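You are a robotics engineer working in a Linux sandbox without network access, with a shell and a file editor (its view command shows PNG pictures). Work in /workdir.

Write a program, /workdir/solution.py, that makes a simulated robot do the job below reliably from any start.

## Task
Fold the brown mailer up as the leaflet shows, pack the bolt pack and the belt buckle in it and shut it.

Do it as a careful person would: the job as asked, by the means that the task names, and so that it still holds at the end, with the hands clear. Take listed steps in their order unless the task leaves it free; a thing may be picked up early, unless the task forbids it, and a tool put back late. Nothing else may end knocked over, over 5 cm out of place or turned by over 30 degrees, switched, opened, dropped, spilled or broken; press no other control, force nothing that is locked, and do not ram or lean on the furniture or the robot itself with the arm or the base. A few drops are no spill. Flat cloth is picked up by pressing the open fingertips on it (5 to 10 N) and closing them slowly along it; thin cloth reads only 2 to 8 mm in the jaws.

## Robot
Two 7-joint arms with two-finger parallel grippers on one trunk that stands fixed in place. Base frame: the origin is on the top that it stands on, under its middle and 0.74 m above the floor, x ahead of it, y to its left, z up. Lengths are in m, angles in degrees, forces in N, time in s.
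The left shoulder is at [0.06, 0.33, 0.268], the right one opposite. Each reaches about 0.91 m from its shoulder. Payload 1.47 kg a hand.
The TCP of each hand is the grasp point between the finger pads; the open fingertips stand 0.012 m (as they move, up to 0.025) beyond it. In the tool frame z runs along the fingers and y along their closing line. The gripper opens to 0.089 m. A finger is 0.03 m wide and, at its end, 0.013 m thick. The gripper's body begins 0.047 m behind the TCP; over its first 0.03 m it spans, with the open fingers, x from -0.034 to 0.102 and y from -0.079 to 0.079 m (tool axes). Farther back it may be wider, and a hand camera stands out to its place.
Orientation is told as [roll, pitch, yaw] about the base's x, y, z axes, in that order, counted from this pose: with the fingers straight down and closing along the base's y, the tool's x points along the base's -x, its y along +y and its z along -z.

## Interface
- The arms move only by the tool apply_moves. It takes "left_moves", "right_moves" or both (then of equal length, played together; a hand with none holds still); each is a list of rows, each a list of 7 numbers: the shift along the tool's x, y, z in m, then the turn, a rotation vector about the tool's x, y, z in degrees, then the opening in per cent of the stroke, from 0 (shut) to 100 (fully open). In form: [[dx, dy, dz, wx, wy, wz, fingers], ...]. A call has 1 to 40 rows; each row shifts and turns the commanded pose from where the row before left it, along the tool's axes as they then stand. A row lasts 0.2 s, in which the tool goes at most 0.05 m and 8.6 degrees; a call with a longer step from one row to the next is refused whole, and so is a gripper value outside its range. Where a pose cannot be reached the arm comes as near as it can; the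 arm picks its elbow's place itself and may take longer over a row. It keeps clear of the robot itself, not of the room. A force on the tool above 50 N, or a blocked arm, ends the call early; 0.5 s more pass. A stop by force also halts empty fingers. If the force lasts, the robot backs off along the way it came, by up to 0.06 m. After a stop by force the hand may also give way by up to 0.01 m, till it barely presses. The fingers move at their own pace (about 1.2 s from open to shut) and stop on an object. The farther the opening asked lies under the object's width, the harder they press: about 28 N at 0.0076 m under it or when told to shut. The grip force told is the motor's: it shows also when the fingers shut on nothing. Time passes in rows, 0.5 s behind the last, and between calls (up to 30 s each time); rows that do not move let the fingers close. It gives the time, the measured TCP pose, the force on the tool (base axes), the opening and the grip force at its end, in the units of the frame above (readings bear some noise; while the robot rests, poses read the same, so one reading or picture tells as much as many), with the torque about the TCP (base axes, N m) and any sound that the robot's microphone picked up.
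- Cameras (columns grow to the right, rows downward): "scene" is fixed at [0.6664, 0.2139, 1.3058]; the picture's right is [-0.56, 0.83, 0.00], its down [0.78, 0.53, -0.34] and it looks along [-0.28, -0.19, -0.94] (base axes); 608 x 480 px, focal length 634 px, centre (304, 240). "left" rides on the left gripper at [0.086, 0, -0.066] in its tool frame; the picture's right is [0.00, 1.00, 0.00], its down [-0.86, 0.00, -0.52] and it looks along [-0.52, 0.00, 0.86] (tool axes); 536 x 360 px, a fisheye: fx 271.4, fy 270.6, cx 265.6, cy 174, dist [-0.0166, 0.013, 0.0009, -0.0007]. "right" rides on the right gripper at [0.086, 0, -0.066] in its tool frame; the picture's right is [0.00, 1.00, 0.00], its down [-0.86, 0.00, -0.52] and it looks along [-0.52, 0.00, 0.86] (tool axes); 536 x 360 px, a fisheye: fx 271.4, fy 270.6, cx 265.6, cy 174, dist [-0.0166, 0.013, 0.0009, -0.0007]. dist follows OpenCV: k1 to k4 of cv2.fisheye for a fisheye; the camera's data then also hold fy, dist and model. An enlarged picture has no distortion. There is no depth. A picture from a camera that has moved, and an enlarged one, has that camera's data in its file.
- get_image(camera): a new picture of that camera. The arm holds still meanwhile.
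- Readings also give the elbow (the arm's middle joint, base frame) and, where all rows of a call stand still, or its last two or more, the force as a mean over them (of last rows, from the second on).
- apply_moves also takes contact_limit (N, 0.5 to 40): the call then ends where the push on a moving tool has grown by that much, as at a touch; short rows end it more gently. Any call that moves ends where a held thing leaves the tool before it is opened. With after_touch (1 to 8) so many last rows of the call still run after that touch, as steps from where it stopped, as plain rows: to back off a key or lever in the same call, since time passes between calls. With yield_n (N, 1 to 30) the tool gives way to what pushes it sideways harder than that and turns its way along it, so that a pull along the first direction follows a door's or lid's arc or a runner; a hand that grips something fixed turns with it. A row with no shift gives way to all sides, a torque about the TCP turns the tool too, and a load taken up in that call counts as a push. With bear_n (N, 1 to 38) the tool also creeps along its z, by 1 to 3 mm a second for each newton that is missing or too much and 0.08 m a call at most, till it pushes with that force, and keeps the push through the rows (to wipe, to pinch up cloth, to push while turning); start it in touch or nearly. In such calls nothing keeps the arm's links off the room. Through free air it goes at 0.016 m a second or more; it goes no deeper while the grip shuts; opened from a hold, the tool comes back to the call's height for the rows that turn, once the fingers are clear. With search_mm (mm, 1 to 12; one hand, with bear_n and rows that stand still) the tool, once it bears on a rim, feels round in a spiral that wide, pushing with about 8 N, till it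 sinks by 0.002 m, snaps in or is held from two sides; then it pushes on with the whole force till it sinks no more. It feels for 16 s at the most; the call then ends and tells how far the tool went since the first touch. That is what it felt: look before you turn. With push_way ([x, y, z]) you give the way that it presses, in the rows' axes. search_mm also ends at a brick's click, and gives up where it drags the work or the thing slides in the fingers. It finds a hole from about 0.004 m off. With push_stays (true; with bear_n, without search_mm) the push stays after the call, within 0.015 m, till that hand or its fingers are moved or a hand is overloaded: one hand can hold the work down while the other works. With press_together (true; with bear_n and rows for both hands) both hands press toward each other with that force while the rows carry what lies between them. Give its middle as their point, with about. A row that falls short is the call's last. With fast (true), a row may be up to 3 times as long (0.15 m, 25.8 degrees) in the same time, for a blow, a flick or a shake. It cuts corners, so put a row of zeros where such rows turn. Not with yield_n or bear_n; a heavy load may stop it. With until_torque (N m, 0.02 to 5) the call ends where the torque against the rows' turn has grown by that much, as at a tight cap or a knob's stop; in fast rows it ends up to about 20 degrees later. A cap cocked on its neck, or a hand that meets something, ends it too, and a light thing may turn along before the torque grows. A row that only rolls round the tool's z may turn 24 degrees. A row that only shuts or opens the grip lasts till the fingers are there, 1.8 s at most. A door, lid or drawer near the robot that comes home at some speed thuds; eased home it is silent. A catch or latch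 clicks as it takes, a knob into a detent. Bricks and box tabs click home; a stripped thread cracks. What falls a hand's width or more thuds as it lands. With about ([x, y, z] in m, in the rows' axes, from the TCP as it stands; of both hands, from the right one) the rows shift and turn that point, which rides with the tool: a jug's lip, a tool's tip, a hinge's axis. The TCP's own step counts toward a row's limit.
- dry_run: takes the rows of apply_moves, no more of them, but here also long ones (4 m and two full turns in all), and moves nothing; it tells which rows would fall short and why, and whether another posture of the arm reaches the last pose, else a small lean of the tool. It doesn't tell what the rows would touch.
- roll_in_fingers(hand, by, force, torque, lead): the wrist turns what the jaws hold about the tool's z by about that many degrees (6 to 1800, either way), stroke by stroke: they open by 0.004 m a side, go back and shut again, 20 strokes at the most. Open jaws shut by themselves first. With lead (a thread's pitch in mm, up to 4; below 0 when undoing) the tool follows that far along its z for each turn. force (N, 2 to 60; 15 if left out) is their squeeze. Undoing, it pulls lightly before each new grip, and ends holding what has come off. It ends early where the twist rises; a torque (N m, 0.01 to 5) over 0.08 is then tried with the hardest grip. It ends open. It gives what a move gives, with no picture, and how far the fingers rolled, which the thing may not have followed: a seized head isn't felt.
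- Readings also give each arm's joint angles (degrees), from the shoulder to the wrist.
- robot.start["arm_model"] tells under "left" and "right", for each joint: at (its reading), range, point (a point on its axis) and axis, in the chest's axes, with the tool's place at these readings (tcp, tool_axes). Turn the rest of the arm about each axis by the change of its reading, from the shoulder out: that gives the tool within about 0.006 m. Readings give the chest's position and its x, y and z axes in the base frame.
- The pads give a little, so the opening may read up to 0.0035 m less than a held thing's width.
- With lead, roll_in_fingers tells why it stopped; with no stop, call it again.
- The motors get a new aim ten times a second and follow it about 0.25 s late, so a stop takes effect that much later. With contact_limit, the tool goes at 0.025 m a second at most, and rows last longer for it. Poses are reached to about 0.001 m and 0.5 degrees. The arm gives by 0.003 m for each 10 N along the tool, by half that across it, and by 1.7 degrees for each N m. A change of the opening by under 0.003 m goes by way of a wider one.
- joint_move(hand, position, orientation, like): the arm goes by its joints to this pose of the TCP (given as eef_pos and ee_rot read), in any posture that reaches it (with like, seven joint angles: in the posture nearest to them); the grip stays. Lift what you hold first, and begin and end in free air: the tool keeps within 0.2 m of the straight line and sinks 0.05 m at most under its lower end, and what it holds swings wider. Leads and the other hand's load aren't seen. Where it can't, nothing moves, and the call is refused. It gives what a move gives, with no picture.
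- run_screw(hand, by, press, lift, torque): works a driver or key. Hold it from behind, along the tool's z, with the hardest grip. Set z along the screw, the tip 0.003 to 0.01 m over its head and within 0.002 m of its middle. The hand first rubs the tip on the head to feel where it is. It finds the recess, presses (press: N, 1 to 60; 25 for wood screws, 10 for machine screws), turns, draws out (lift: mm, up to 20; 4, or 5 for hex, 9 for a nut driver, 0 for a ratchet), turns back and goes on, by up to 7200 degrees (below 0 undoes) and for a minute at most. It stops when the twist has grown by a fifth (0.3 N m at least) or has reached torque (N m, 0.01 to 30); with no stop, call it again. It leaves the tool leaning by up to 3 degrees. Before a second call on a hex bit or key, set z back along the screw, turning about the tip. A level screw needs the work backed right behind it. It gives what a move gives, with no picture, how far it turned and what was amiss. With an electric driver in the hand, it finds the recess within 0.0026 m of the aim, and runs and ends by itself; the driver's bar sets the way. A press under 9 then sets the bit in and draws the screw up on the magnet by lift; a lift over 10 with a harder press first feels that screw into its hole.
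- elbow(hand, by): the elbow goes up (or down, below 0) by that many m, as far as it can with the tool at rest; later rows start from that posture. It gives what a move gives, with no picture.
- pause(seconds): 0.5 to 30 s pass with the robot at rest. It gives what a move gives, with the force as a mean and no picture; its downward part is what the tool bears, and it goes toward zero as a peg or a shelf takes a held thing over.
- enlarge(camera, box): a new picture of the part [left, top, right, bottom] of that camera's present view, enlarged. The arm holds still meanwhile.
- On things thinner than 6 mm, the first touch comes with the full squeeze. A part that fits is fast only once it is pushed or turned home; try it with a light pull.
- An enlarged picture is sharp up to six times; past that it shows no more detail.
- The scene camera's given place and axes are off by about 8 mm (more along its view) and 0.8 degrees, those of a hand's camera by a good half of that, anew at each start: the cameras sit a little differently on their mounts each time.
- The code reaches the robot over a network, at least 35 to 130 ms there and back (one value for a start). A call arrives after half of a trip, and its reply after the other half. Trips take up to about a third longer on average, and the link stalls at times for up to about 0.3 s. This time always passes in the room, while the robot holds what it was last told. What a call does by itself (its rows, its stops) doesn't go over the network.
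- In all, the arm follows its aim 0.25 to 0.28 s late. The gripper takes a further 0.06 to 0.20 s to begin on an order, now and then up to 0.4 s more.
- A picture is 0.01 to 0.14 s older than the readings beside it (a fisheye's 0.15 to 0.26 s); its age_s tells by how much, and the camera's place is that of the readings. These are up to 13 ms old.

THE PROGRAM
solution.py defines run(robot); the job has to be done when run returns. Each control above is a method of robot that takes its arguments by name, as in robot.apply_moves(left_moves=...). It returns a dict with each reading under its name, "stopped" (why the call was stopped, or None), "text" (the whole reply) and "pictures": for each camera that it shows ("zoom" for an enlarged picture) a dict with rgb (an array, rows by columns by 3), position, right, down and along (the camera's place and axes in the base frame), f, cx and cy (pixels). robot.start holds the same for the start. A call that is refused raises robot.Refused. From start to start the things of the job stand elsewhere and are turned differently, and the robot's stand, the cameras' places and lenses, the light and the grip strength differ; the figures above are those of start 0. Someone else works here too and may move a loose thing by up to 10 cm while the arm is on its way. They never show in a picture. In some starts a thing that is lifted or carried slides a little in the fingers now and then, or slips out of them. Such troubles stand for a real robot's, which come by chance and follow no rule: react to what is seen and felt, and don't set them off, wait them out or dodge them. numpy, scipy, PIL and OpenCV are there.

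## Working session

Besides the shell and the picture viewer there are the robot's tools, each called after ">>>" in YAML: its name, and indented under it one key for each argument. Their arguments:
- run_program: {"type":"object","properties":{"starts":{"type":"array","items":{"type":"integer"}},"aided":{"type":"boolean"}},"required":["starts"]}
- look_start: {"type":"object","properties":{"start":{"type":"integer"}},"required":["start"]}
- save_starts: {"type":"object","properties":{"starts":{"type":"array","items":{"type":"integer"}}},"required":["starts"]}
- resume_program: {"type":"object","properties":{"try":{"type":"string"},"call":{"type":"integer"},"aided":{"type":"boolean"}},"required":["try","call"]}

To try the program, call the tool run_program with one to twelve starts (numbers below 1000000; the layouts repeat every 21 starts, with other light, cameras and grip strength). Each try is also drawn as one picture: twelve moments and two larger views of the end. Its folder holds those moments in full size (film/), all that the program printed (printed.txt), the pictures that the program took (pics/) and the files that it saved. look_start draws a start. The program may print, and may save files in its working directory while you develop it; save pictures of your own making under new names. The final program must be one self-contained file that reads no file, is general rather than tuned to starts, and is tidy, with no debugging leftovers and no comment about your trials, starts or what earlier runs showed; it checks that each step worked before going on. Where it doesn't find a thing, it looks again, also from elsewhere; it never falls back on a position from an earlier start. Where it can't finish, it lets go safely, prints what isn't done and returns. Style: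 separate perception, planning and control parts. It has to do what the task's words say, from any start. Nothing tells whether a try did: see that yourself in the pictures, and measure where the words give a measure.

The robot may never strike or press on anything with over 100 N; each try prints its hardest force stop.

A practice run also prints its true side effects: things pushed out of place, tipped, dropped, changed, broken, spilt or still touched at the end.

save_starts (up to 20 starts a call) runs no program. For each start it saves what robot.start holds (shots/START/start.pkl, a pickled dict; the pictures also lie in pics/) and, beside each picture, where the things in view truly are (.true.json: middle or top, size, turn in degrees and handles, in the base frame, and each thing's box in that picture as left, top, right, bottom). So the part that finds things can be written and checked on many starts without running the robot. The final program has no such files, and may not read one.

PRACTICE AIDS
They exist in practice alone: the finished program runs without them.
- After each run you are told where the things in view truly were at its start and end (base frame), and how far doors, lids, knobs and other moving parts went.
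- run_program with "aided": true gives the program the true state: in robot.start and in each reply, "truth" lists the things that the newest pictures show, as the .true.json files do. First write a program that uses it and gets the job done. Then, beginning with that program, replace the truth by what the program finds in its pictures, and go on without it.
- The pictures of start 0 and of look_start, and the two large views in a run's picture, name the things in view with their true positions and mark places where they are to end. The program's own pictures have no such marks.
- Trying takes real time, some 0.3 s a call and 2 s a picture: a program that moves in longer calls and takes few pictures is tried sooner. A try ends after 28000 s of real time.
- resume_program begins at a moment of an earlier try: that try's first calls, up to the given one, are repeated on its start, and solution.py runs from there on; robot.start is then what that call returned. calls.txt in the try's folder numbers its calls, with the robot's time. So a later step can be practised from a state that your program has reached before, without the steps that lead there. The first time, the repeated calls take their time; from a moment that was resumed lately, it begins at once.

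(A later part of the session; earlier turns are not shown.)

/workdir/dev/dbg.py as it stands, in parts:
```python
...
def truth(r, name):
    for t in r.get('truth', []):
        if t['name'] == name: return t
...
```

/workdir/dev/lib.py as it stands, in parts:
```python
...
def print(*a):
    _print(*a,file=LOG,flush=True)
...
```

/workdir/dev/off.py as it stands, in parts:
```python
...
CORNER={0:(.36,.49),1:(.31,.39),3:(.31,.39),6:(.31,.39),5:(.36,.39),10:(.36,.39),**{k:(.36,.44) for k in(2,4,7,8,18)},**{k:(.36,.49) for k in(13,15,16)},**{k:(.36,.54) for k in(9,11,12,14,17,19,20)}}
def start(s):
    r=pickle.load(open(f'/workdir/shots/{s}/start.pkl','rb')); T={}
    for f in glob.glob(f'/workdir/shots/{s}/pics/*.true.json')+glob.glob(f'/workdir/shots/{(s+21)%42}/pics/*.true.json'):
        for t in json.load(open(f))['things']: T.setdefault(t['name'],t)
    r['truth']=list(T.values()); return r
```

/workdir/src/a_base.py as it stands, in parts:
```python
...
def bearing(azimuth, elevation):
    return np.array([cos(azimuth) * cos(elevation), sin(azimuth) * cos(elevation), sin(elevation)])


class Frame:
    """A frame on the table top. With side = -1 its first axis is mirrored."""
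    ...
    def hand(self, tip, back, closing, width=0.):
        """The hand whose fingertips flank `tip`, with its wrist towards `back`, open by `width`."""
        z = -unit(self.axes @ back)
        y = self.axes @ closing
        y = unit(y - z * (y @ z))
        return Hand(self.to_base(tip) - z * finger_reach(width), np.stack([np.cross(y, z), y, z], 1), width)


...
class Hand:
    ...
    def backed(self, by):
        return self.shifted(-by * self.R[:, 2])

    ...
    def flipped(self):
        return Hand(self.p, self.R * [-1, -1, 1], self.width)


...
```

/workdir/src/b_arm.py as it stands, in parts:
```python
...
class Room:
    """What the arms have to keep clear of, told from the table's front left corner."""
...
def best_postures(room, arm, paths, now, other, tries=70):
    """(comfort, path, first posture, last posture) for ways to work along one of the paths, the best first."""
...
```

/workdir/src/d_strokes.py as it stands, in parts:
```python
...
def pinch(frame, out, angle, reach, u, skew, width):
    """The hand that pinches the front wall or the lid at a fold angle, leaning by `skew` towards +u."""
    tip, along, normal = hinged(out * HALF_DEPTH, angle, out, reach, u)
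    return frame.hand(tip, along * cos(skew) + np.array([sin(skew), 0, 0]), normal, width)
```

```bash
cd /workdir && cat src/a_base.py src/b_arm.py src/d_strokes.py src/e_control.py
```

```text
"""Folds a roll-end mailer, packs a bolt pack and a belt buckle in it and shuts it."""
import cv2
import numpy as np
from scipy import ndimage
from scipy.spatial.transform import Rotation

OTHER = {'left': 'right', 'right': 'left'}
UP = np.array([0., 0., 1.])


class Trouble(Exception):
    """A step cannot be done, or did not work."""


# ====================================================================== geometry

def sin(deg):
    return np.sin(np.radians(deg))


def cos(deg):
    return np.cos(np.radians(deg))


def unit(v):
    v = np.asarray(v, float)
    return v / np.linalg.norm(v)


def turn(axis, deg):
    return Rotation.from_rotvec(unit(axis) * np.radians(deg)).as_matrix()


def wrap(deg):
    return (deg + 180) % 360 - 180


def bearing(azimuth, elevation):
    return np.array([cos(azimuth) * cos(elevation), sin(azimuth) * cos(elevation), sin(elevation)])


class Frame:
    """A frame on the table top. With side = -1 its first axis is mirrored."""

    def __init__(self, x, y, yaw, side=1):
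        self.x, self.y, self.yaw = x, y, yaw
        self.origin = np.array([x, y, 0.])
        self.axes = turn(UP, yaw) * [side, 1, 1]

    def mirrored(self, side):
        return Frame(self.x, self.y, self.yaw, side)

    def to_base(self, points):
        return np.asarray(points, float) @ self.axes.T + self.origin

    def from_base(self, points):
        return (np.asarray(points, float) - self.origin) @ self.axes

    def hand(self, tip, back, closing, width=0.):
        """The hand whose fingertips flank `tip`, with its wrist towards `back`, open by `width`."""
        z = -unit(self.axes @ back)
        y = self.axes @ closing
        y = unit(y - z * (y @ z))
        return Hand(self.to_base(tip) - z * finger_reach(width), np.stack([np.cross(y, z), y, z], 1), width)


STROKE = 0.089
FINGERS_DOWN = np.diag([-1., 1., -1.])


def finger_reach(width):
    """How far the fingertips stand beyond the TCP; the fingers swing on parallel links."""
    swing = (width / 2 - 0.009) / 0.055
    return 0.012 + 0.055 * (np.sqrt(1 - swing ** 2) - 0.7644)


class Hand:
    """A pose of the TCP with an opening of the fingers."""

    def __init__(self, p, R, width):
        self.p, self.R, self.width = np.asarray(p, float), R, width

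    def shifted(self, by):
        return Hand(self.p + by, self.R, self.width)

    def backed(self, by):
        return self.shifted(-by * self.R[:, 2])

    def opened(self, width):
        return Hand(self.p, self.R, width)

    def flipped(self):
        return Hand(self.p, self.R * [-1, -1, 1], self.width)


def between(path, step, swing):
    """The path cut into pieces no longer than `step` and `swing`, without its first pose."""
    out = []
    for a, b in zip(path, path[1:]):
        spin = Rotation.from_matrix(a.R.T @ b.R).as_rotvec()
        n = max(1, int(np.ceil(max(np.linalg.norm(b.p - a.p) / step, np.degrees(np.linalg.norm(spin)) / swing) - 1e-6)))
        out += [Hand(a.p + (b.p - a.p) * i / n, a.R @ Rotation.from_rotvec(spin * i / n).as_matrix(), b.width)
                for i in range(1, n + 1)]
    return out


# ====================================================================== planning: the arms

# The right arm stretched upwards, from its shoulder; the left arm is its mirror image.
JOINT_POINTS = np.array([[0, 0, 0], [0, 0, 0], [0, 0, .293], [.0525, 0, .293], [-.025, 0, .6355],
                         [-.025, 0, .6355], [-.101, 0, .7325]])
TCP_POINT, TCP_AXES = np.array([-.101, 0, .8825]), np.diag([-1., -1., 1.])
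JOINT_LOW = np.array([-175, -116, -175, -3, -175, -95, -175.])
JOINT_HIGH = np.array([175, 118, 175, 181, 175, 178, 175.])
SHOULDER = {'left': np.array([.06, .33, .268]), 'right': np.array([.06, -.33, .268])}
# Spheres that cover the links (link, x, y, z, radius) and the hand (x, y, z, radius in tool axes).
LINK_SPHERES = np.array([
    [0, 0, 0, -.22, .052], [0, 0, 0, -.15, .048], [1, 0, 0, -.07, .047], [1, 0, 0, 0, .047], [1, 0, .03, 0, .047],
    [2, 0, .08, 0, .047], [2, 0, .085, .06, .042], [2, 0, .075, .11, .047], [2, 0, .03, .14, .045],
    [2, 0, 0, .17, .045], [3, 0, 0, .21, .042], [3, .025, .005, .255, .043], [3, .0525, .02, .293, .045],
    [3, .0525, -.02, .293, .045], [4, .0525, -.085, .293, .048], [4, .015, -.09, .33, .048],
    [4, -.02, -.08, .37, .048], [4, -.025, -.02, .4, .042], [4, -.025, 0, .44, .04], [4, -.025, 0, .48, .04],
    [5, -.025, -.01, .5, .04], [5, -.025, -.045, .54, .032], [5, -.025, -.058, .59, .03],
    [5, -.025, -.045, .6355, .04], [6, -.025, .015, .6355, .042], [6, -.06, .01, .6355, .042],
    [6, -.101, 0, .625, .042], [6, -.101, 0, .68, .04], [6, -.101, 0, .73, .04]])
HAND_SPHERES = np.array([
    [0, 0, -.115, .04], [0, .022, -.075, .032], [0, -.022, -.075, .032], [0, .07, -.053, .014],
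    [0, -.07, -.053, .014], [0, .055, -.07, .014], [0, -.055, -.07, .014], [.088, 0, -.07, .018],
    [.06, 0, -.095, .012], [-.058, 0, -.1, .025], [0, 0, -.03, .025], [0, 0, .005, .018]])
RADIUS = np.r_[LINK_SPHERES[:, 4], HAND_SPHERES[:, 3]]
LINK = np.r_[LINK_SPHERES[:, 0], np.full(len(HAND_SPHERES), 7)].astype(int)
FINGER = np.arange(len(LINK)) >= len(LINK) - 2


def handedness(arm):
    return -1 if arm == 'left' else 1


def chain(arm, joints):
    """Rotation and shift of each link for a batch of postures."""
    q = np.radians(np.atleast_2d(joints))
    R, t = np.empty((8, len(q), 3, 3)), np.empty((8, len(q), 3))
    R[0], t[0] = np.eye(3), SHOULDER[arm]
    for i in range(7):
        step, c, s = np.zeros((len(q), 3, 3)), np.cos(q[:, i]), np.sin(q[:, i])
        a, b, s = (0, 1, s * handedness(arm)) if i % 2 == 0 else (2, 0, s)
        step[:, a, a], step[:, b, b], step[:, b, a], step[:, a, b], step[:, 3 - a - b, 3 - a - b] = c, c, s, -s, 1
        R[i + 1] = R[i] @ step
        t[i + 1] = t[i] + (R[i] - R[i + 1]) @ JOINT_POINTS[i]
    return R, t


def tool_pose(arm, joints):
    R, t = chain(arm, joints)
    return R[7] @ TCP_POINT + t[7], R[7] @ TCP_AXES


def solve(arm, hand, joints, rounds):
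    """Least-motion inverse kinematics from a batch of postures; also tells which of them arrive."""
    q = np.array(np.atleast_2d(joints), float)
    for k in range(rounds + 1):
        R, t = chain(arm, q)
        tcp = R[7] @ TCP_POINT + t[7]
        miss = np.c_[hand.p - tcp, .3 * Rotation.from_matrix(hand.R @ (R[7] @ TCP_AXES).transpose(0, 2, 1)).as_rotvec()]
        worst = np.abs(miss).max(1)
        if k == rounds or worst.max() < 2e-4:
            return q, worst < 6e-4
        axes = np.stack([R[i][:, :, 1] if i % 2 else R[i][:, :, 2] * handedness(arm) for i in range(7)], 1)
        levers = tcp[:, None] - np.stack([R[i] @ JOINT_POINTS[i] + t[i] for i in range(7)], 1)
        J = np.concatenate([np.cross(axes, levers), .3 * axes], 2)
        dq = (J @ np.linalg.solve(J.transpose(0, 2, 1) @ J + 1e-5 * np.eye(6), miss[..., None]))[..., 0]
        dq *= np.minimum(1, .4 / (np.abs(dq).max(1, keepdims=True) + 1e-9))
        q = np.clip(q + np.degrees(dq), JOINT_LOW, JOINT_HIGH)


def spheres(arm, joints):
    R, t = chain(arm, joints)
    centres = np.vstack([LINK_SPHERES[:, 1:4] * [1, handedness(arm), 1], TCP_POINT + HAND_SPHERES[:, :3] @ TCP_AXES.T])
    return np.einsum('knij,kj->nki', R[LINK], centres) + t[LINK].transpose(1, 0, 2)


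def box_gap(centres, low, high):
    outside = np.maximum(np.asarray(low) - centres, centres - np.asarray(high))
    return np.linalg.norm(np.maximum(outside, 0), axis=-1) + np.minimum(outside.max(-1), 0)


def sphere_gap(a, radius_a, b, radius_b):
    square = (a * a).sum(-1)[:, :, None] + (b * b).sum(-1)[:, None] - 2 * a @ b.transpose(0, 2, 1)
    return (np.sqrt(np.maximum(square, 0)) - radius_a[:, None] - radius_b).min((1, 2))


class Room:
    """What the arms have to keep clear of, told from the table's front left corner."""

    def __init__(self, front, end):
        self.front, self.end = front, end
        self.fixed = [((front - .235, end + .02, -1), (front - .2, end + .06, 2)),        # shelf post
                      ((-1, end + .02, .24), (front - .2, 2, .30)),                       # shelf boards
                      ((-1, end + .02, .68), (front - .2, 2, .76)),
                      ((-1, -2, -1), (front - .68, 2, 2)),                                # wall
                      ((-1, -.25, -1), (front - .47, .25, .33)),                          # leaflets
                      ((-1, -1.2, -1), (front - .42, end - .95, .33)),
                      ((-.02, -.02, -1), (.02, .02, 1.2)), ((-.07, -.035, -1), (.075, .035, .115))]   # trunk
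        self.table = ((-1, -2, -.1), (front, end, .035))
        self.work = []

    def gap(self, arm, joints, other, working=False):
        """The least clearance in each posture. A working hand may be at the table and at the work."""
        c = spheres(arm, joints)
        moving, near = LINK >= 2, (LINK >= 3) & ((LINK < 7) | (not working))
        gaps = [(box_gap(c[:, moving], *box) - RADIUS[moving]).min(1) for box in self.fixed]
        gaps.append((box_gap(c[:, near], *self.table) - RADIUS[near]).min(1))
        gaps += [(box_gap(frame.from_base(c[:, near]), *box) - RADIUS[near]).min(1) for frame, box in self.work]
        for a, b in ((LINK >= 5, LINK <= 2), (LINK == 7, (LINK == 3) | (LINK == 4))):
            gaps.append(sphere_gap(c[:, a], RADIUS[a], c[:, b], RADIUS[b]))
        if other is not None:
            gaps.append(sphere_gap(c[:, moving], RADIUS[moving], spheres(OTHER[arm], other), RADIUS))
        return np.min(gaps, 0)


def follow(arm, joints, path):
    """The postures along a path of the hand, for a batch of first postures."""
    track, arrived = [], True
    for hand in [path[0]] + between(path, .04, 14):
        joints, good = solve(arm, hand, joints, 5)
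        track.append(joints)
        arrived = arrived & good
    return np.array(track), arrived


def comfort(room, arm, track, other):
    """A length that grows with clearance and with the distance from joint limits and from a straight wrist or elbow."""
    gap = room.gap(arm, track.reshape(-1, 7), other, working=True).reshape(track.shape[:2]).min(0)
    slack = np.minimum(track - JOINT_LOW, JOINT_HIGH - track) + [0, 0, 0, 12, 0, 0, 0]
    slack = np.minimum(slack.min(2), np.minimum(np.abs(track[..., 5]), track[..., 3] - 15)).min(0)
    return np.minimum(np.minimum(gap, .0016 * slack), .04)


def best_postures(room, arm, paths, now, other, tries=70):
    """(comfort, path, first posture, last posture) for ways to work along one of the paths, the best first."""
    seeds = np.random.default_rng(0).uniform([-90, -50, -90, 60, -170, -70, -150], [110, 80, 150, 160, 170, 130, 150], (tries, 7))
    seeds[:tries // 2, 4] *= .35
    seeds[:tries // 2, 5] = 65
    seeds[0] = now
    found = []
    for path in paths:
        first, good = solve(arm, path[0], seeds, 30)
        if good.any():
            track, good = follow(arm, first[good], path)
            track = track[:, good]
            if good.any():
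                found += [(c, path, a, b) for c, a, b in zip(comfort(room, arm, track, other), track[0], track[-1])]
    return sorted(found, key=lambda f: 2.5e-5 * np.linalg.norm(f[2] - now) - f[0])


def route(room, arm, start, goal, other):
    """Postures through which straight joint moves lead clear from start to goal, or None."""
    ends = np.array([start, goal])
    end_gaps = room.gap(arm, ends, other)

    def free(a, b):
        line = np.linspace(a, b, int(np.abs(b - a).max() / 3) + 3)
        tcp = tool_pose(arm, line)[0]
        chord = np.linspace(tcp[0], tcp[-1], len(tcp))
        if np.linalg.norm(tcp - chord, axis=1).max() > .17 or tcp[:, 2].min() < min(tcp[0, 2], tcp[-1, 2]) - .04:
            return False
        away = np.abs(line[:, None] - ends).max(2)
        wanted = np.minimum(.03, (end_gaps - .003 + .0005 * away).min(1))
        return bool((room.gap(arm, line, other) > wanted).all())

    rng = np.random.default_rng(0)
    trees = [[[start]], [[goal]]]
    way = [start, goal] if free(start, goal) else None
    for k in range(1500):
        if way:
            break
        grown, far = trees[k % 2], trees[1 - k % 2]
        aim = np.clip(ends[rng.integers(2)] + rng.normal(size=7) * rng.uniform(15, 70), JOINT_LOW + 8, JOINT_HIGH - 8)
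        branch = min(grown, key=lambda b: np.linalg.norm(b[-1] - aim))
        tip = branch[-1] + (aim - branch[-1]) * min(1, rng.uniform(15, 70) / np.linalg.norm(aim - branch[-1]))
        if not free(branch[-1], tip):
            continue
        grown.append(branch + [tip])
        meeting = min(far, key=lambda b: np.linalg.norm(b[-1] - tip))
        steps = list(np.linspace(tip, meeting[-1], int(np.linalg.norm(meeting[-1] - tip) / 70) + 2))
        if all(free(a, b) for a, b in zip(steps, steps[1:])):
            way = (branch + steps[:-1] + meeting[::-1])[::-1 if k % 2 else 1]
    if way is None:
        return None
    short, i = [], 0
    while i < len(way) - 1:
        i = next(j for j in range(len(way) - 1, i, -1) if j == i + 1 or free(way[i], way[j]))
        short.append(way[i])
    return short


# ====================================================================== planning: the strokes
# The mailer's frame: u along the front wall, v from the front wall to the lid, z up, from the floor's middle.

HALF_DEPTH, WALL, CARD = .0565, .063, .003


def hinged(hinge_v, angle, out, reach, u):
    """A point `reach` from the front (out = -1) or back (out = 1) hinge, and that panel's length and inner normal."""
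    along, normal = np.array([0, out * cos(angle), sin(angle)]), np.array([0, -out * sin(angle), cos(angle)])
    return np.array([u, hinge_v, CARD / 2]) + reach * along, along, normal


def pinch(frame, out, angle, reach, u, skew, width):
    """The hand that pinches the front wall or the lid at a fold angle, leaning by `skew` towards +u."""
    tip, along, normal = hinged(out * HALF_DEPTH, angle, out, reach, u)
    return frame.hand(tip, along * cos(skew) + np.array([sin(skew), 0, 0]), normal, width)


# ====================================================================== control

class Arms:
    """Moves the arms and keeps the newest readings."""

    def __init__(self, robot, room):
        self.robot, self.room, self.reply = robot, room, robot.start
        self.aim = {}
        for arm in OTHER:
            self.aim[arm] = self.measured(arm)
        self.pinning = set()

    def measured(self, arm):
        R = Rotation.from_euler('xyz', self.reply[arm + '_ee_rot'], degrees=True).as_matrix() @ FINGERS_DOWN
        width = self.aim[arm].width if arm in self.aim else self.opening(arm)
        return Hand(self.reply[arm + '_eef_pos'], R, width)

    def joints(self, arm):
        return np.array(self.reply[arm + '_joint angles'], float)

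    def opening(self, arm):
        return float(np.clip(self.reply[arm + '_gripper_width'], 0, STROKE))

    def force(self, arm):
        return np.array(self.reply[arm + '_ft_force'], float)

    def move(self, arm, path, step=.04, swing=8, **options):
        """Takes the hand along the path. Tells whether a touch, where one was asked for, ended the move."""
        hands = between([self.aim[arm]] + list(path), step, swing)
        for k in range(0, len(hands), 40):
            rows = []
            for hand in hands[k:k + 40]:
                last, self.aim[arm] = self.aim[arm], hand
                spin = np.degrees(Rotation.from_matrix(last.R.T @ hand.R).as_rotvec())
                rows.append([float(x) for x in (*last.R.T @ (hand.p - last.p), *spin, min(100, 100 * hand.width / STROKE))])
            self.reply = self.robot.apply_moves(**{arm + '_moves': rows}, **options)
            stopped = self.reply['stopped'] or ''
            short = np.linalg.norm(self.measured(arm).p - self.aim[arm].p) > .007 and 'bear_n' not in options
            if stopped or short or 'bear_n' in options:
                self.aim[arm] = self.measured(arm)
            if 'changed by as much' in stopped:
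                return True
            if stopped or short:
                raise Trouble(f'the {arm} arm did not get through: {stopped or "it fell short"}')
        return False

    def grip(self, arm, width):
        self.move(arm, [self.aim[arm].opened(width)])

    def prepare(self, arm, path, either_way=True):
        """Brings the hand to the first pose of a path, in a posture that suits all of it.

        Gives the path, turned by half a turn about the fingers if that suits the arm better."""
        paths = [path, [hand.flipped() for hand in path]] if either_way else [path]
        now, other = self.joints(arm), self.joints(OTHER[arm])
        for score, path, first, _ in best_postures(self.room, arm, paths, now, other)[:6]:
            way = route(self.room, arm, now, first, other) if score > .004 else None
            if way:
                trace('prepare', arm, np.round(first), '%.3f' % score, len(way))
                for posture in way[:-1]:
                    p, R = tool_pose(arm, posture)
                    self.swing(arm, Hand(p[0], R[0], self.aim[arm].width), posture)
                self.swing(arm, path[0].opened(self.aim[arm].width), first)
                return path
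        raise Trouble(f'the {arm} arm finds no way to its work')

    def swing(self, arm, hand, posture):
        angles = Rotation.from_matrix(hand.R @ FINGERS_DOWN).as_euler('xyz', degrees=True)
        self.reply = self.robot.joint_move(hand=arm, position=hand.p.tolist(), orientation=angles.tolist(), like=posture.tolist())
        self.aim[arm] = hand
        if self.reply['stopped']:
            self.aim[arm] = self.measured(arm)
            raise Trouble(f'the {arm} arm was stopped on its way: {self.reply["stopped"]}')

    def pin(self, arm, newtons):
        """Presses the fingers on what lies just before them, and leaves them pressing."""
        self.move(arm, [self.aim[arm]] * 2, bear_n=newtons, push_stays=True)
        self.pinning.add(arm)

    def unpin(self, arm):
        self.pinning.discard(arm)
        self.reply = self.robot.apply_moves(**{arm + '_moves': [[0, 0, -.012, 0, 0, 0, 100 * self.aim[arm].width / STROKE]] * 2})
        self.aim[arm] = self.measured(arm)
```

```bash
cd /workdir && cat dev/fake.py dev/s1.py dev/t2.py dev/dbg.py dev/off.py dev/mk.sh dev/last.sh
```

```text
# own rough MuJoCo model of card + floating grippers, with the robot's API (kinematic arms)
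import mujoco
from PIL import Image,ImageDraw
EAR=[(.09,.0595),(.138,.0595),(.142,.0635),(.142,.1012),(.1175,.115),(.09,.117)]
WING=[(.0827,.1225),(.0905,.124),(.103,.1305),(.117,.1425),(.1355,.168),(.1355,.2025),(.0827,.222)]
def rect(a,b,c,d): return [(a,c),(b,c),(b,d),(a,d)]
PAN=[('floor',None,rect(-.0933,.0933,-.0565,.0565),None,None,0),
 ('front wall','floor',rect(-.09,.09,-.1192,-.0565),(0,-.0565),(-1,0),.18),
 ('back wall','floor',rect(-.09,.09,.0565,.1194),(0,.0565),(1,0),.18),
 ('lid','back wall',rect(-.0827,.0827,.1194,.229),(0,.1194),(1,0),.165),
 ('tuck flap','lid',[(-.077,.229),(.077,.229),(.077,.265),(.071,.279),(.057,.2845),(-.057,.2845),(-.071,.279),(-.077,.265)],(0,.229),(1,0),.154)]
for s,n in((1,'right'),(-1,'left')):
    m=lambda P,t=1:[(s*a,t*b) for a,b in P]
    PAN+=[(n+' front ear','front wall',m(EAR,-1),(s*.09,0),(0,-s),.057),(n+' back ear','back wall',m(EAR),(s*.09,0),(0,-s),.057),
     (n+' outer wall','floor',m([(.0933,-.0555),(.099,-.0577),(.1562,-.0577),(.1562,.0577),(.099,.0577),(.0933,.0555)]),(s*.0933,0),(0,-s),.113),
     (n+' wall top',n+' outer wall',m(rect(.1562,.163,-.053,.053)),(s*.1562,0),(0,-s),.106),
     (n+' inner wall',n+' wall top',m([(.163,-.053),(.2235,-.0505),(.2235,.0505),(.163,.053)]),(s*.163,0),(0,-s),.106),
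     (n+' lid wing','lid',m(WING),(s*.0827,0),(0,-s),.1)]
FING=[(0,0),(.008,0),(.013,-.012),(.018,-.04),(.033,-.058),(.028,-.067),(.004,-.052),(0,-.04)]
class Refused(Exception): pass
class Fake:
    Refused=Refused
    def __init__(s,st,pose=None,ang=None,physics=True,mu=.6,joints=None):
        r=start(st); s.C=CORNER[st%21]; m=truth(r,'brown mailer'); pose=pose or (*m['centre'][:2],m['yaw']); s.physics=physics; s.things=[t for t in r['truth'] if t['name'] in('bolt pack','belt buckle')]
        s.q={h:np.array((joints or {}).get(h,r[h+'_joint angles']),float) for h in OTHER}; s.cmd={h:tuple(x[0] for x in tool_pose(h,s.q[h])) for h in OTHER}; s.g={h:.089 for h in OTHER}; s.t=0; s.room=Room(*s.C); s.seen={}; s.mingap=1
        A='';vs=lambda V:' '.join('%.5f'%x for v in V for x in v)
        def body(name):
            nonlocal A
            n,par,P,piv,ax,L=next(p for p in PAN if p[0]==name); A+=f'<mesh name="{n}" vertex="{vs([(a,b,z) for a,b in P for z in(-.0015,.0015)])}"/>'
            j='<freejoint/>' if par is None else f'<joint name="{n}" pos="{piv[0]} {piv[1]} 0" axis="{ax[0]} {ax[1]} 0" range="-100 140" armature="3e-5" damping="{.02*L}" frictionloss="{.11*L}"/>'
            at=f'pos="{pose[0]} {pose[1]} .0015" euler="0 0 {pose[2]}"' if par is None else ''
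            return f'<body name="{n}" {at}>{j}<geom name="{n}" type="mesh" mesh="{n}" density="170" friction="{mu}"/>'+''.join(body(p[0]) for p in PAN if p[1]==n)+'</body>'
        card=body('floor'); G='';E='';ACT=''
        for k in(1,-1): A+=f'<mesh name="f{k}" vertex="{vs([(x,k*y,z) for y,z in FING for x in(-.015,.015)])}"/>'
        for h in OTHER:
            p,R=s.cmd[h]; at=f'pos="{vs([p])}" quat="{vs([Rotation.from_matrix(R).as_quat(scalar_first=True)])}"'; c='contype="2" conaffinity="1" '
            G+=f'<body name="m{h}" mocap="true" {at}/><body name="{h}" {at} gravcomp="1"><freejoint/><inertial pos="0 0 0" mass="1" diaginertia=".01 .01 .01"/>'
            for n,pos,size in(('palm','0 0 -.062','.03 .036 .015'),('body','0 0 -.12','.037 .05 .05'),('knuckle','0 0 -.062','.012 .079 .015'),('cam','.086 0 -.068','.016 .016 .016'),('box','-.06 0 -.1','.023 .022 .022'),('wrist','0 0 -.22','.038 .038 .05')):
                G+=f'<geom name="{h[0]}.{n}" type="box" pos="{pos}" size="{size}" {c} friction="{mu}"/>'
            for k in(1,-1):
                G+=f'<body gravcomp="1"><inertial pos="0 0 0" mass=".05" diaginertia="1e-4 1e-4 1e-4"/><joint name="{h}y{k}" type="slide" axis="0 {k} 0" damping="40" armature=".3"/><joint name="{h}z{k}" type="slide" axis="0 0 1" damping="150" armature=".5"/><geom name="{h[0]}.f{k:+d}" type="mesh" mesh="f{k}" {c} friction="{mu+.2}"/><geom name="{h[0]}.pad{k:+d}" type="box" pos="0 {k*.0018} -.019" size=".015 .002 .019" {c} friction="1.3" condim="4"/></body>'
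                ACT+=f'<position name="{h}y{k}" joint="{h}y{k}" kp="7400" forcerange="-28 28"/><position name="{h}z{k}" joint="{h}z{k}" kp="60000"/>'
            G+='</body>'; E+=f'<joint joint1="{h}y1" joint2="{h}y-1" solref=".003 1"/>'
        s.m=mujoco.MjModel.from_xml_string(f'<mujoco><option timestep=".001" integrator="implicitfast" cone="elliptic" impratio="10"><flag multiccd="enable"/></option><default><geom solref=".003 1" solimp=".98 .999 .001"/></default><asset>{A}</asset><worldbody><geom name="table" type="box" pos="{s.C[0]-.5} {s.C[1]-1} -.02" size=".5 1 .02" friction="{mu}"/>{card}{G}</worldbody><equality>{E}</equality><actuator>{ACT}</actuator></mujoco>')
        s.d=mujoco.MjData(s.m); s.J=[s.m.joint(p[0]).id for p in PAN[1:]]; s.qa=s.m.jnt_qposadr[s.J]; s.L=np.array([p[5] for p in PAN[1:]]); s.mx=np.full(len(s.J),6.); s.th0=np.zeros(len(s.J)); s.lock=set()
        for k,mxv in (ang or {}).items():
            i=[SHORT(p[0]) for p in PAN[1:]].index(k); s.mx[i]=mxv; s.th0[i]=.53*(mxv-8); s.d.qpos[s.qa[i]]=np.radians(s.th0[i]+7)
            if mxv==90 and k[1:] in('ow','wt','iw'): s.lock.add(k[0]); s.d.qpos[s.qa[i]]=np.pi/2
            if mxv==91: s.d.qpos[s.qa[i]]=np.pi/2; s.mx[i]=135; s.th0[i]=67
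        s.aim={h:s.cmd[h] for h in OTHER}; s.w={h:.089 for h in OTHER}; s.F={h:np.zeros(3) for h in OTHER}; s.film=[]; s.quiet=False
        for h in OTHER:
            for k in(1,-1): s.d.joint(f'{h}y{k}').qpos=.0445; s.d.joint(f'{h}z{k}').qpos=.012
        s.ids={h:(s.m.body(h).id,s.m.joint(s.m.body(h).jntadr[0]).qposadr[0],s.m.body(h).dofadr[0],[s.m.actuator(f'{h}{a}{k}').id for a in'yz' for k in(1,-1)],s.m.joint(f'{h}y1').qposadr[0]) for h in OTHER}
        mujoco.mj_forward(s.m,s.d); s.run(.5); s.start=s.reply(None)
    def run(s,T):
        s.t+=T
        if not s.physics:
            for h in OTHER: s.aim[h]=s.cmd[h]; s.w[h]=s.g[h]; s.teleport(h)
            return
        d=s.d;m=s.m
        for _ in range(int(round(T/.004))):
            th=np.degrees(d.qpos[s.qa]); s.mx=np.maximum(s.mx,th); top=np.maximum(.53*(s.mx-8),0); span=s.mx-top
            s.th0=np.minimum(np.clip(s.th0,th-np.minimum(span,37.5),th+27.5),top); k=s.L*1.0/np.radians(span); rest=s.th0.copy()
            for n in('l','r'):
                I=[i for i,p in enumerate(PAN[1:]) if SHORT(p[0]) in(n+'ow',n+'wt',n+'iw')]
                e=d.body(('left' if n=='l' else 'right')+' inner wall'); f=d.body('floor'); P=f.xmat.reshape(3,3).T@(e.xpos+e.xmat.reshape(3,3)@[.2235*(1 if n=='r' else -1),0,0]-f.xpos)
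                if abs(abs(P[0])-.0863)<.002 and P[2]<.006 and th[I].sum()>250: s.lock.add(n)
                if n in s.lock: k[I]=3; rest[I]=90
            m.jnt_stiffness[s.J]=k; m.qpos_spring[s.qa]=np.radians(rest)
            for h in OTHER:
                b,qa,da,act,fy=s.ids[h]; p,R=s.aim[h]; P,Q=s.cmd[h]
                if s.aim[h] is not s.cmd[h]: s.aim[h]=(p+(P-p)*.04,R@Rotation.from_rotvec(Rotation.from_matrix(R.T@Q).as_rotvec()*.04).as_matrix())
                p,R=s.aim[h]; Rn=d.xmat[b].reshape(3,3); e=Rn.T@R
                F=5000*(p-d.qpos[qa:qa+3]); d.qfrc_applied[da:da+3]=F-140*d.qvel[da:da+3]; s.F[h]=.9*s.F[h]-.1*d.qfrc_applied[da:da+3]
                d.qfrc_applied[da+3:da+6]=34*.5*np.array([e[2,1]-e[1,2],e[0,2]-e[2,0],e[1,0]-e[0,1]])-1.1*d.qvel[da+3:da+6]
                g=s.g[h] if s.g[h]>0 else -.006; s.w[h]+=np.clip(g-s.w[h],-.0003,.0003); d.ctrl[act[:2]]=s.w[h]/2; d.ctrl[act[2:]]=finger_reach(max(0,2*d.qpos[fy]))
            mujoco.mj_step(m,d,4)
        f=np.zeros(6)
        for i in range(d.ncon):
            a,b=(m.geom(g).name for g in d.contact[i].geom)
            if ('.' in a)!=('.' in b):
                mujoco.mj_contactForce(m,d,i,f); a,b=(a,b) if '.' in a else (b,a); k=a+':'+SHORT(b); s.seen[k]=max(s.seen.get(k,0),f[0])
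    def teleport(s,h):
        b,qa,da,act,fy=s.ids[h]; s.aim[h]=s.cmd[h]; s.d.qpos[qa:qa+3]=s.cmd[h][0]; s.d.qpos[qa+3:qa+7]=Rotation.from_matrix(s.cmd[h][1]).as_quat(scalar_first=True); mujoco.mj_kinematics(s.m,s.d)
    def pose(s,h): b=s.d.body(h); return b.xpos.copy(),b.xmat.reshape(3,3).copy()
    def reply(s,stopped):
        r={'t':s.t,'stopped':stopped,'text':'','pictures':{}}
        for h in OTHER:
            p,R=s.pose(h); r.update({h+'_eef_pos':p,h+'_ee_rot':Rotation.from_matrix(R@FINGERS_DOWN).as_euler('xyz',degrees=True),h+'_ft_force':s.F[h].copy(),h+'_gripper_width':2*s.d.qpos[s.ids[h][4]] if s.physics else s.g[h],h+'_joint angles':s.q[h]})
        f=s.d.body('floor'); R=f.xmat.reshape(3,3)
        r['truth']=s.things+[{'name':'brown mailer','centre':[round(float(x),3) for x in f.xpos],'yaw':np.degrees(np.arctan2(R[1,0],R[0,0])),'tilt':int(np.degrees(np.arccos(min(1,R[2,2]))))}]+[{'name':'brown mailer '+p[0],'now':np.degrees(s.d.qpos[a])} for p,a in zip(PAN[1:],s.qa)]
        if not s.quiet and s.t>.6 and s.physics: print(state(r),'|',' '.join('%s=%.0f'%kv for kv in s.seen.items() if kv[1]>.3),'LOCK'+''.join(s.lock) if s.lock else '')
        s.seen={}; return r
    def apply_moves(s,left_moves=None,right_moves=None,contact_limit=None,bear_n=None,push_stays=False,**kw):
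        W={h:m for h,m in(('left',left_moves),('right',right_moves)) if m}; stopped=None; F0={h:s.F[h].copy() for h in W}
        def bear():
            for _ in range(200):
                e={h:bear_n+s.F[h]@s.cmd[h][1][:,2] for h in W}
                for h in W: p,R=s.cmd[h]; s.cmd[h]=(p+R[:,2]*np.clip(e[h]*.002,-.016,.016)*.04,R)
                s.run(.04)
                if max(map(abs,e.values()))<1: break
        if bear_n and s.physics: bear()
        for i in range(len(next(iter(W.values())))):
            a={h:s.cmd[h] for h in W}
            for h in W:
                row=np.array(W[h][i]); assert np.linalg.norm(row[:3])<=.05 and np.linalg.norm(row[3:6])<=8.6
                s.g[h]=row[6]*.00089
            n=10 if not contact_limit else max(10,int(max(np.linalg.norm(W[h][i][:3]) for h in W)/.0005))
            for j in range(1,n+1) if s.physics else [n]:
                for h in W: row=np.array(W[h][i]); p,R=a[h]; s.cmd[h]=(p+R@row[:3]*j/n,R@Rotation.from_rotvec(np.radians(row[3:6])*j/n).as_matrix())
                s.run(.02 if s.physics else .2)
                if contact_limit and any(np.linalg.norm(s.F[h]-F0[h])>contact_limit for h in W): stopped='changed by as much'
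                if any(np.linalg.norm(s.F[h])>50 for h in W): stopped='force'
                if stopped: break
            if all(not any(W[h][i][:6]) for h in W):
                for _ in range(18):
                    if any(abs(s.w[h]-(s.g[h] or -.006))>1e-4 for h in W) and s.physics: s.run(.1)
            for h in W:
                q,ok=solve(h,Hand(*s.cmd[h],0),s.q[h],10); s.q[h]=q[0]; g=s.room.gap(h,q,s.q[OTHER[h]],True)[0]; s.mingap=min(s.mingap,g)
                if not ok[0] or g<.003: print('  !! kin',h,ok,'%.3f'%g,np.round(q[0]))
            if stopped:
                for h in W: s.cmd[h]=s.pose(h)
                break
        s.run(.5); s.snap(); return s.reply(stopped)
    def joint_move(s,hand,position,orientation,like):
        s.cmd[hand]=(np.array(position),Rotation.from_euler('xyz',orientation,degrees=True).as_matrix()@FINGERS_DOWN); s.t+=np.abs(like-s.q[hand]).max()/50; s.q[hand]=np.array(like); s.teleport(hand); s.run(.1); q=s.quiet; s.quiet=True; r=s.reply(None); s.quiet=q; return r
    def pause(s,seconds): s.run(seconds); return s.reply(None)
    def snap(s): s.film.append((s.d.geom_xpos.copy(),s.d.geom_xmat.copy()))
    def draw(s,idx,az=-30,el=30,centre=None,scale=1300,cols=4,size=(320,300)):
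        from scipy.spatial import ConvexHull
        m=s.m; w=bearing(az,el); rt=unit(np.cross(UP,w)); up=np.cross(w,rt); rows=-(-len(idx)//cols); out=Image.new('RGB',(size[0]*cols,size[1]*rows))
        for n,k in enumerate(idx):
            X,Rm=s.film[k]; c=np.array(centre if centre is not None else X[1]+[0,0,.05]); zb=np.full(size[::-1],-9.); im=np.full((size[1],size[0],3),230,np.uint8); gy,gx=np.mgrid[:size[1],:size[0]]
                if m.geom_type[g]==7: i=m.geom_dataid[g]; V=m.mesh_vert[m.mesh_vertadr[i]:][:m.mesh_vertnum[i]].astype(float)
                else: V=np.array([(a,b,e) for a in(-1,1) for b in(-1,1) for e in(-1,1)])*m.geom_size[g]
                V=V@Rm[g].reshape(3,3).T+X[g]-c; H=ConvexHull(V); nm=m.geom(g).name; col=np.array((110,150,200) if g==0 else (200,90,90) if nm[:2]=='l.' else (90,170,90) if nm[:2]=='r.' else (230,175,110) if 'ear' not in nm and 'wing' not in nm and 'inner' not in nm else (240,215,130))
                for T,e in zip(H.simplices,H.equations):
                    if e[:3]@w<1e-3: continue
                    P=np.c_[size[0]/2+scale*V[T]@rt,size[1]/2-scale*V[T]@up]; mk=np.zeros(size[::-1],np.uint8); cv2.fillConvexPoly(mk,np.round(P*16).astype(np.int32),1,shift=4); yy,xx=np.nonzero(mk)
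                    z=-(e[3]+(xx-size[0]/2)/scale*(e[:3]@rt)-(yy-size[1]/2)/scale*(e[:3]@up))/(e[:3]@w); z=np.minimum(z,(V[T]@w).max()); ok=z>zb[yy,xx]; zb[yy[ok],xx[ok]]=z[ok]; im[yy[ok],xx[ok]]=col*(.7+.3*e[:3]@unit([.5,-.3,1]))
            I=Image.fromarray(im); ImageDraw.Draw(I).text((3,3),str(k),fill=(0,0,0)); out.paste(I,(n%cols*size[0],n//cols*size[1]))
        out.save('/workdir/pics/a.png')
def obstacles(room, M, walls=False, lid=False):
    room.work = [(M, ((-.145, -.11, -1), (.145, .11, .07)))] * walls + [(M, ((-.14, .04, -1), (.14, .17, .23)))] * lid
def drag(A, arm, M, dx):
    w = [M.hand((0, -.02, z), UP, (1, 0, 0), STROKE) for z in (.12, .008)]
    w = A.prepare(arm, w + [w[1].shifted((dx, 0, 0))])
    A.move(arm, w[:2]); A.move(arm, [w[1].shifted((0, 0, -.012))], contact_limit=2.)
    h = A.aim[arm].shifted((0, 0, -.0015)); A.move(arm, [h]); trace('press', h.p, A.force(arm))
    A.move(arm, [h.shifted((dx, 0, 0))], step=.008); trace('drag', dx, A.force(arm), state(A.reply))
    A.move(arm, [A.aim[arm].shifted((0, 0, .1))])
def front(A):
    M = true_frame(A.reply); arm = 'right' if M.yaw < 100 else 'left'; u = .06 if M.yaw < 90 else -.06
    for k in range(4):
        M = true_frame(A.reply); dx = A.room.front + .018 - M.to_base((u, -HALF_DEPTH - .036, 0))[0]
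        if dx < .004: break
        drag(A, arm, M, dx)
    sk = (35 if arm == 'left' else -35) - (M.yaw - 90)
    P = lambda a, w=0.: pinch(M, -1, a, .036, u, sk, w)
    w = [P(0, .03).backed(.06).shifted((0, 0, .1)), P(0, .03).backed(.06), P(0, .03), P(0)] + [P(a) for a in range(10, 131, 10)] + [P(a) for a in range(120, 79, -10)]
    w += [P(80, .03), P(80, .03).backed(.09)]
    w = A.prepare(arm, w); A.move(arm, w[:2]); A.move(arm, w[2:3], step=.015); trace('at', state(A.reply), A.force(arm)); A.grip(arm, 0); trace('grip', A.opening(arm), A.force(arm), state(A.reply))
    for a, b in ((4, 7), (7, 13), (13, 17), (17, 22)):
        A.move(arm, w[a:b], swing=5.1); trace('fold', A.opening(arm), A.force(arm), state(A.reply))
    A.grip(arm, .03); A.move(arm, w[-1:]); trace('free', state(A.reply))
    return arm
def park(A, arm):
    s = 1 if arm == 'left' else -1
    A.prepare(arm, [Frame(0, 0, 0).hand((.45, s * .36, .25), UP, (0, 1, 0), A.aim[arm].width)])
def carry(A, arm, goal, lean=75, overfold=False):
    M = true_frame(A.reply); u = .04; obstacles(A.room, M, True)
    w = [pinch(M, -1, lean, .03, u, 0, .05).backed(.09), pinch(M, -1, lean, .03, u, 0, .05), pinch(M, -1, lean, .03, u, 0, 0)]
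    p0, p1 = M.to_base((u, -HALF_DEPTH, 0)), goal.to_base((u, -HALF_DEPTH, 0))
    for f in np.linspace(0, 1, 9)[1:]:
        yaw = M.yaw + (goal.yaw - M.yaw) * f; o = p0 + (p1 - p0) * f - Frame(0, 0, yaw).to_base((u, -HALF_DEPTH, 0))
        w.append(pinch(Frame(*o[:2], yaw), -1, lean, .03, u, 0, 0))
    w += [pinch(goal, -1, lean, .03, u, 0, .04), pinch(goal, -1, lean, .03, u, 0, .04).backed(.09)]
    w = A.prepare(arm, w); A.move(arm, w[:2], step=.02); A.grip(arm, 0); trace('grip', A.opening(arm), A.force(arm), state(A.reply))
    A.move(arm, w[3:-2], step=.02, swing=5); trace('carried', A.force(arm), state(A.reply)); A.grip(arm, .04); A.move(arm, w[-1:]); trace('free', state(A.reply))
def back(A):
    M = true_frame(A.reply); obstacles(A.room, M, True)
    w = [M.hand((.02, .0, .003 + z), bearing(-90, 80), (1, 0, 0), 0) for z in (.14, .005)]
    pin = A.prepare('left', w); A.move('left', pin); A.pin('left', 15); trace('pin', A.force('left'))
    P = lambda a, w=0.: pinch(M, 1, a, .122, -.105, -60, w)
    w = [P(0, .03).backed(.06).shifted((0, 0, .1)), P(0, .03).backed(.06), P(0, .03), P(0)] + [P(a) for a in range(10, 131, 10)] + [P(a) for a in range(120, 79, -10)]
    w += [P(80, .03), P(80, .03).backed(.09)]; arm = 'right'
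    q = A.joints('left'); A.reply['left_joint angles'] = None
    A.joints = lambda h, j=A.joints: None if h == 'left' else j(h)
    w = A.prepare(arm, w); del A.joints
    A.move(arm, w[:2]); A.move(arm, w[2:3], step=.015); trace('at', state(A.reply), A.force(arm)); A.grip(arm, 0); trace('grip', A.opening(arm), A.force(arm), state(A.reply))
    for a, b in ((4, 7), (7, 11), (11, 14), (14, 17), (17, 22)):
        A.move(arm, w[a:b], swing=5.1); trace('fold', A.opening(arm), A.force(arm), state(A.reply))
        if b == 11: A.unpin('left'); A.move('left', [pin[0], pin[0].shifted((0, .14, .03))])
    A.grip(arm, .03); A.move(arm, w[-1:]); trace('free', state(A.reply))
def run(robot, corner=(.36, .54)):
    A = Arms(robot, Room(*corner))
    park(A, 'left'); arm = front(A); park(A, arm)
    carry(A, 'right', Frame(A.room.front - .06, .06, 180)); park(A, 'right')
    back(A)
exec(open('/workdir/dev/off.py').read()); exec(open('/workdir/dev/fake.py').read()); exec(open('/workdir/dev/s1.py').read())
F=Fake(14); F.quiet=True
try: run(F,F.C)
finally: n=len(F.film); F.draw(list(np.linspace(0,n-1,12).astype(int)),scale=600)


LOG = open('log.txt', 'w')
np.set_printoptions(precision=4, suppress=True, linewidth=200)
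def trace(*a):
    print(*a, file=LOG, flush=True)
def truth(r, name):
    for t in r.get('truth', []):
        if t['name'] == name: return t
SHORT = lambda n: ''.join(w[0] for w in n.replace('brown mailer ', '').split())
def state(r):
    m = truth(r, 'brown mailer')
    return 't%.0f ' % r['t'] + (f"M{m['centre']} y{m['yaw']:.0f} t{m['tilt']} " if m else '') + ' '.join(f"{SHORT(t['name'])}={t['now']:.0f}" for t in sorted(r.get('truth', []), key=lambda t: t['name']) if 'now' in t and abs(t['now']) > 0.9 and 'mailer' in t['name'])
def true_frame(r):
    m = truth(r, 'brown mailer'); return Frame(*m['centre'][:2], m['yaw'])
CAM = {}
def zoom(robot, X, rad):
    if not CAM: CAM.update(robot.start['pictures']['scene'] if 'scene' in robot.start.get('pictures', {}) else robot.get_image(camera='scene')['pictures']['scene'])
    p = CAM; d = np.array(X) - p['position']; z = d @ p['along']
    c = np.array([p['cx'] + p['f'] * (d @ p['right']) / z, p['cy'] + p['f'] * (d @ p['down']) / z]); h = min(239, rad * p['f'] / np.linalg.norm(d)); w = h * 608 / 480
    c = np.clip(c, [w, h], [608 - w, 480 - h])
    return robot.enlarge(camera='scene', box=[int(c[0] - w), int(c[1] - h), int(c[0] + w), int(c[1] + h)])
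# offline helpers
import sys,pickle,json,glob,os
os.chdir('/tmp')
for f in sorted(glob.glob('/workdir/src/[a-f]_*.py'))+['/workdir/dev/dbg.py']: exec(compile(open(f).read(),f,'exec'))
trace=print
CORNER={0:(.36,.49),1:(.31,.39),3:(.31,.39),6:(.31,.39),5:(.36,.39),10:(.36,.39),**{k:(.36,.44) for k in(2,4,7,8,18)},**{k:(.36,.49) for k in(13,15,16)},**{k:(.36,.54) for k in(9,11,12,14,17,19,20)}}
def start(s):
    r=pickle.load(open(f'/workdir/shots/{s}/start.pkl','rb')); T={}
    for f in glob.glob(f'/workdir/shots/{s}/pics/*.true.json')+glob.glob(f'/workdir/shots/{(s+21)%42}/pics/*.true.json'):
        for t in json.load(open(f))['things']: T.setdefault(t['name'],t)
    r['truth']=list(T.values()); return r
#!/bin/bash
cd /workdir; cat src/[a-f]_*.py dev/dbg.py dev/$1.py > solution.py
#!/bin/bash
ls -dt /workdir/runs/* | head -1
```

View /workdir/start0/pics/000_scene.png

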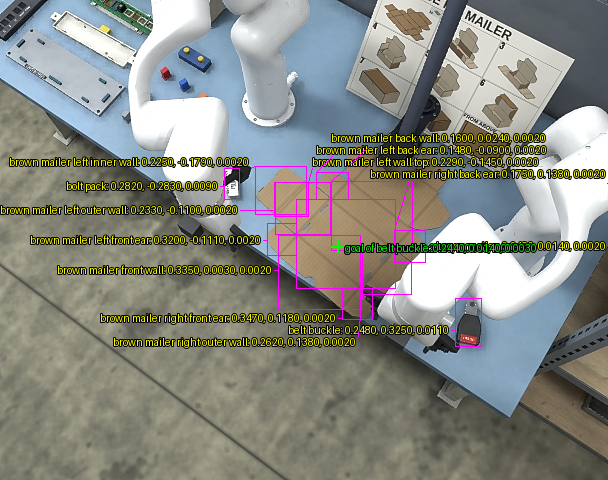

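```bash
cd /workdir && nproc && free -g && ls pics runs shots/14 shots/14/pics && cat dev/mont.py
```

```text
2
               total        used        free      shared  buff/cache   available
Mem:               3           0           3           0           0           3
Swap:              0           0           0
pics:
a.png
blank.png
leaf1.png
leaf11.png
leaf8.png
m0.png
m12.png
m18.png
m6.png

runs:
002_start1
002_start11
002_start8
003_start11
004_start11
005_start11
006_start12
007_start8
008_start14
009_start14
010_start11
012_start33
013_start11
014_start11
015_start11
016_start11
017_start11
018_start2

shots/14:
pics
start.pkl

shots/14/pics:
000_left.json
000_left.png
000_left.true.json
000_right.json
000_right.png
000_right.true.json
000_scene.json
000_scene.png
000_scene.true.json
import sys,glob
from PIL import Image,ImageDraw
def mont(fs,out,cols=3,scale=1.0):
    ims=[Image.open(f).convert('RGB') for f in fs]
    w=int(max(i.size[0] for i in ims)*scale); h=int(max(i.size[1] for i in ims)*scale)
    W=Image.new('RGB',(w*min(cols,len(ims)),h*((len(ims)+cols-1)//cols)))
    for k,(im,f) in enumerate(zip(ims,fs)):
        im=im.resize((int(im.size[0]*scale),int(im.size[1]*scale)),Image.LANCZOS)
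        ImageDraw.Draw(im).text((3,3),f.split('/')[-1][:-4],fill=(255,255,0))
        W.paste(im,(w*(k%cols),h*(k//cols)))
    W.save(out)
if __name__=='__main__':
    cols=int(sys.argv[1]); sc=float(sys.argv[2]); mont(sys.argv[3:],'/workdir/pics/a.png',cols,sc)
```

```bash
cd /workdir && cat > dev/t3.py <<'E'
exec(open('/workdir/dev/off.py').read())
import matplotlib
E
python -c "import matplotlib" ; cat > dev/t3.py <<'E'
exec(open('/workdir/dev/off.py').read())
for s in range(21):
    r=start(s); f=lambda n:(lambda t:'(%.2f %.2f %4.0f)'%(*t['centre'][:2],t['yaw']) if t else None)(truth(r,n))
    print(s,CORNER[s],f('brown mailer'),f('bolt pack'),f('belt buckle'))
r=start(14); print([t for t in r['truth'] if t['name'] in('bolt pack','belt buckle')])
E
python dev/t3.py
```

```text
0 (0.36, 0.49) (0.25 0.01   83) (0.28 -0.28 -139) (0.25 0.33   23)
1 (0.31, 0.39) (0.18 -0.11   68) (0.20 -0.40 -128) (0.04 0.19  123)
2 (0.36, 0.44) (0.24 -0.04   83) (0.25 -0.38   75) (0.20 0.28   80)
3 (0.31, 0.39) (0.17 -0.10  119) (0.24 -0.44 -138) (0.11 0.23   22)
4 (0.36, 0.44) (0.25 -0.04  122) (0.15 -0.43  105) (0.29 0.34  -45)
5 (0.36, 0.39) (0.25 -0.05   83) (0.24 -0.40  102) (0.23 0.22 -164)
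6 (0.31, 0.39) (0.16 -0.12  119) (0.20 -0.39  145) (0.12 0.22 -165)
7 (0.36, 0.44) (0.20 -0.05   63) (0.26 -0.31   -1) (0.18 0.32  -91)
8 (0.36, 0.44) (0.20 -0.04   60) (0.20 -0.33  -33) (0.20 0.35 -173)
9 (0.36, 0.54) (0.22 0.11  118) (0.20 -0.32  159) (0.27 0.39   89)
10 (0.36, 0.39) (0.23 -0.07  105) (0.19 -0.36   16) (0.23 0.33 -168)
11 (0.36, 0.54) (0.24 0.04   63) (0.14 -0.24  129) (0.18 0.38  -35)
12 (0.36, 0.54) (0.20 0.07   95) (0.12 -0.20   47) (0.22 0.40  142)
13 (0.36, 0.49) (0.23 0.04   70) (0.26 -0.27  -48) (0.31 0.33  110)
14 (0.36, 0.54) (0.22 0.06   71) (0.13 -0.21  -74) (0.26 0.38   87)
15 (0.36, 0.49) (0.24 -0.01   55) (0.21 -0.37   88) (0.26 0.32 -119)
16 (0.36, 0.49) (0.21 0.07  106) (0.29 -0.34  127) (0.25 0.41  -76)
17 (0.36, 0.54) (0.21 0.10   75) (0.29 -0.26   -9) (0.19 0.37  -44)
18 (0.36, 0.44) (0.20 -0.05   54) (0.23 -0.36   60) (0.20 0.35  109)
19 (0.36, 0.54) (0.21 0.08   70) (0.20 -0.29  152) (0.27 0.36    9)
20 (0.36, 0.54) (0.26 0.06  103) (0.12 -0.17  -70) None
[{'name': 'bolt pack', 'centre': [0.129, -0.211, 0.009], 'size': [0.07, 0.045, 0.017], 'yaw': -74.0, 'tilt': 0, 'foot_top_z': [0.0, 0.017], 'box': [109, 336, 153, 375]}, {'name': 'belt buckle', 'centre': [0.263, 0.376, 0.011], 'size': [0.098, 0.046, 0.022], 'yaw': 87.0, 'tilt': 0, 'foot_top_z': [0.0, 0.022], 'box': [358, 212, 395, 240]}]Traceback (most recent call last):
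  File "<string>", line 1, in <module>
    import matplotlib
ModuleNotFoundError: No module named 'matplotlib'
```

```bash
cd /workdir && cat > dev/t3.py <<'E'
exec(open('/workdir/dev/off.py').read())
import time
for C in ((.36,.39),(.31,.39)):
  room=Room(*C)
  for yaw in (180,195,210,225):
    for sk in (-20,-40):
      row=[]
      for y in (-.15,-.1,-.05,0,.05,.1,.15):
        M=Frame(C[0]-.07,y,yaw)
        P=lambda a,w=0.: pinch(M,1,a,.128,-.105,sk,w)
        w=[P(0).backed(.06),P(0)]+[P(a) for a in range(10,134,10)]+[P(80),P(80).backed(.06)]
        b=best_postures(room,'right',[w,[h.flipped() for h in w]],np.array([80,-20,-50,127,-17,65,-140.]),None,40)
        pin=[M.hand((.0,-.005,.003+z),bearing(-90,68),(1,0,0),0) for z in (.1,0)]
        c=best_postures(room,'left',[pin,[h.flipped() for h in pin]],np.array([80,-20,-50,127,-17,65,-140.]),None,40) if sk==-20 else []
        row.append(('%3d'%(1000*b[0][0]) if b else '  -')+'/'+('%3d'%(1000*c[0][0]) if c else '  -'))
      print(C[0],yaw,sk,' '.join(row))
E
time python dev/t3.py
```

```text
0.36 180 -20  40/ 40  40/ 40  40/ 38  40/ 40   -/ 23   -/  6   -/ 16
0.36 180 -40  40/  -  40/  -  40/  -   -/  -   -/  -   -/  -   -/  -
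0.36 195 -20  40/ 40  40/ 40  40/ 36  40/ 32   -/ 10   -/ 13   -/ -6
0.36 195 -40   -/  -   -/  -   -/  -   -/  -   -/  -   -/  -   -/  -
0.36 210 -20   -/ 40   -/ 40   -/ 36   -/ 40   -/ 22   -/  3   -/  7
0.36 210 -40   -/  -   -/  -   -/  -   -/  -   -/  -   -/  -   -/  -
0.36 225 -20   -/ 40   -/ 40   -/ 39   -/ 40   -/  7   -/  0   -/  3
0.36 225 -40   -/  -   -/  -   -/  -   -/  -   -/  -   -/  -   -/  -
0.31 180 -20  40/ 40  40/ 40  40/ 40  40/ 37  40/ 14   -/  2   -/-18
0.31 180 -40  40/  -  40/  -  40/  -  40/  -   -/  -   -/  -   -/  -
0.31 195 -20  40/ 40  40/ 40  40/ 39  40/ 33  38/ 10   -/  5   -/-40
0.31 195 -40  39/  -  40/  -  40/  -  23/  -   -/  -   -/  -   -/  -
0.31 210 -20  29/ 40  40/ 40  40/ 40  40/ 39  40/  3   -/-22   -/-46
0.31 210 -40   -/  -   -/  -   -/  -   -/  -   -/  -   -/  -   -/  -
0.31 225 -20   -/ 40   -/ 40   -/ 34   -/ 40   -/  4   -/-16   -/-44
0.31 225 -40   -/  -   -/  -   -/  -   -/  -   -/  -   -/  -   -/  -
real	0m8.731s
user	0m8.839s
sys	0m0.120s
```

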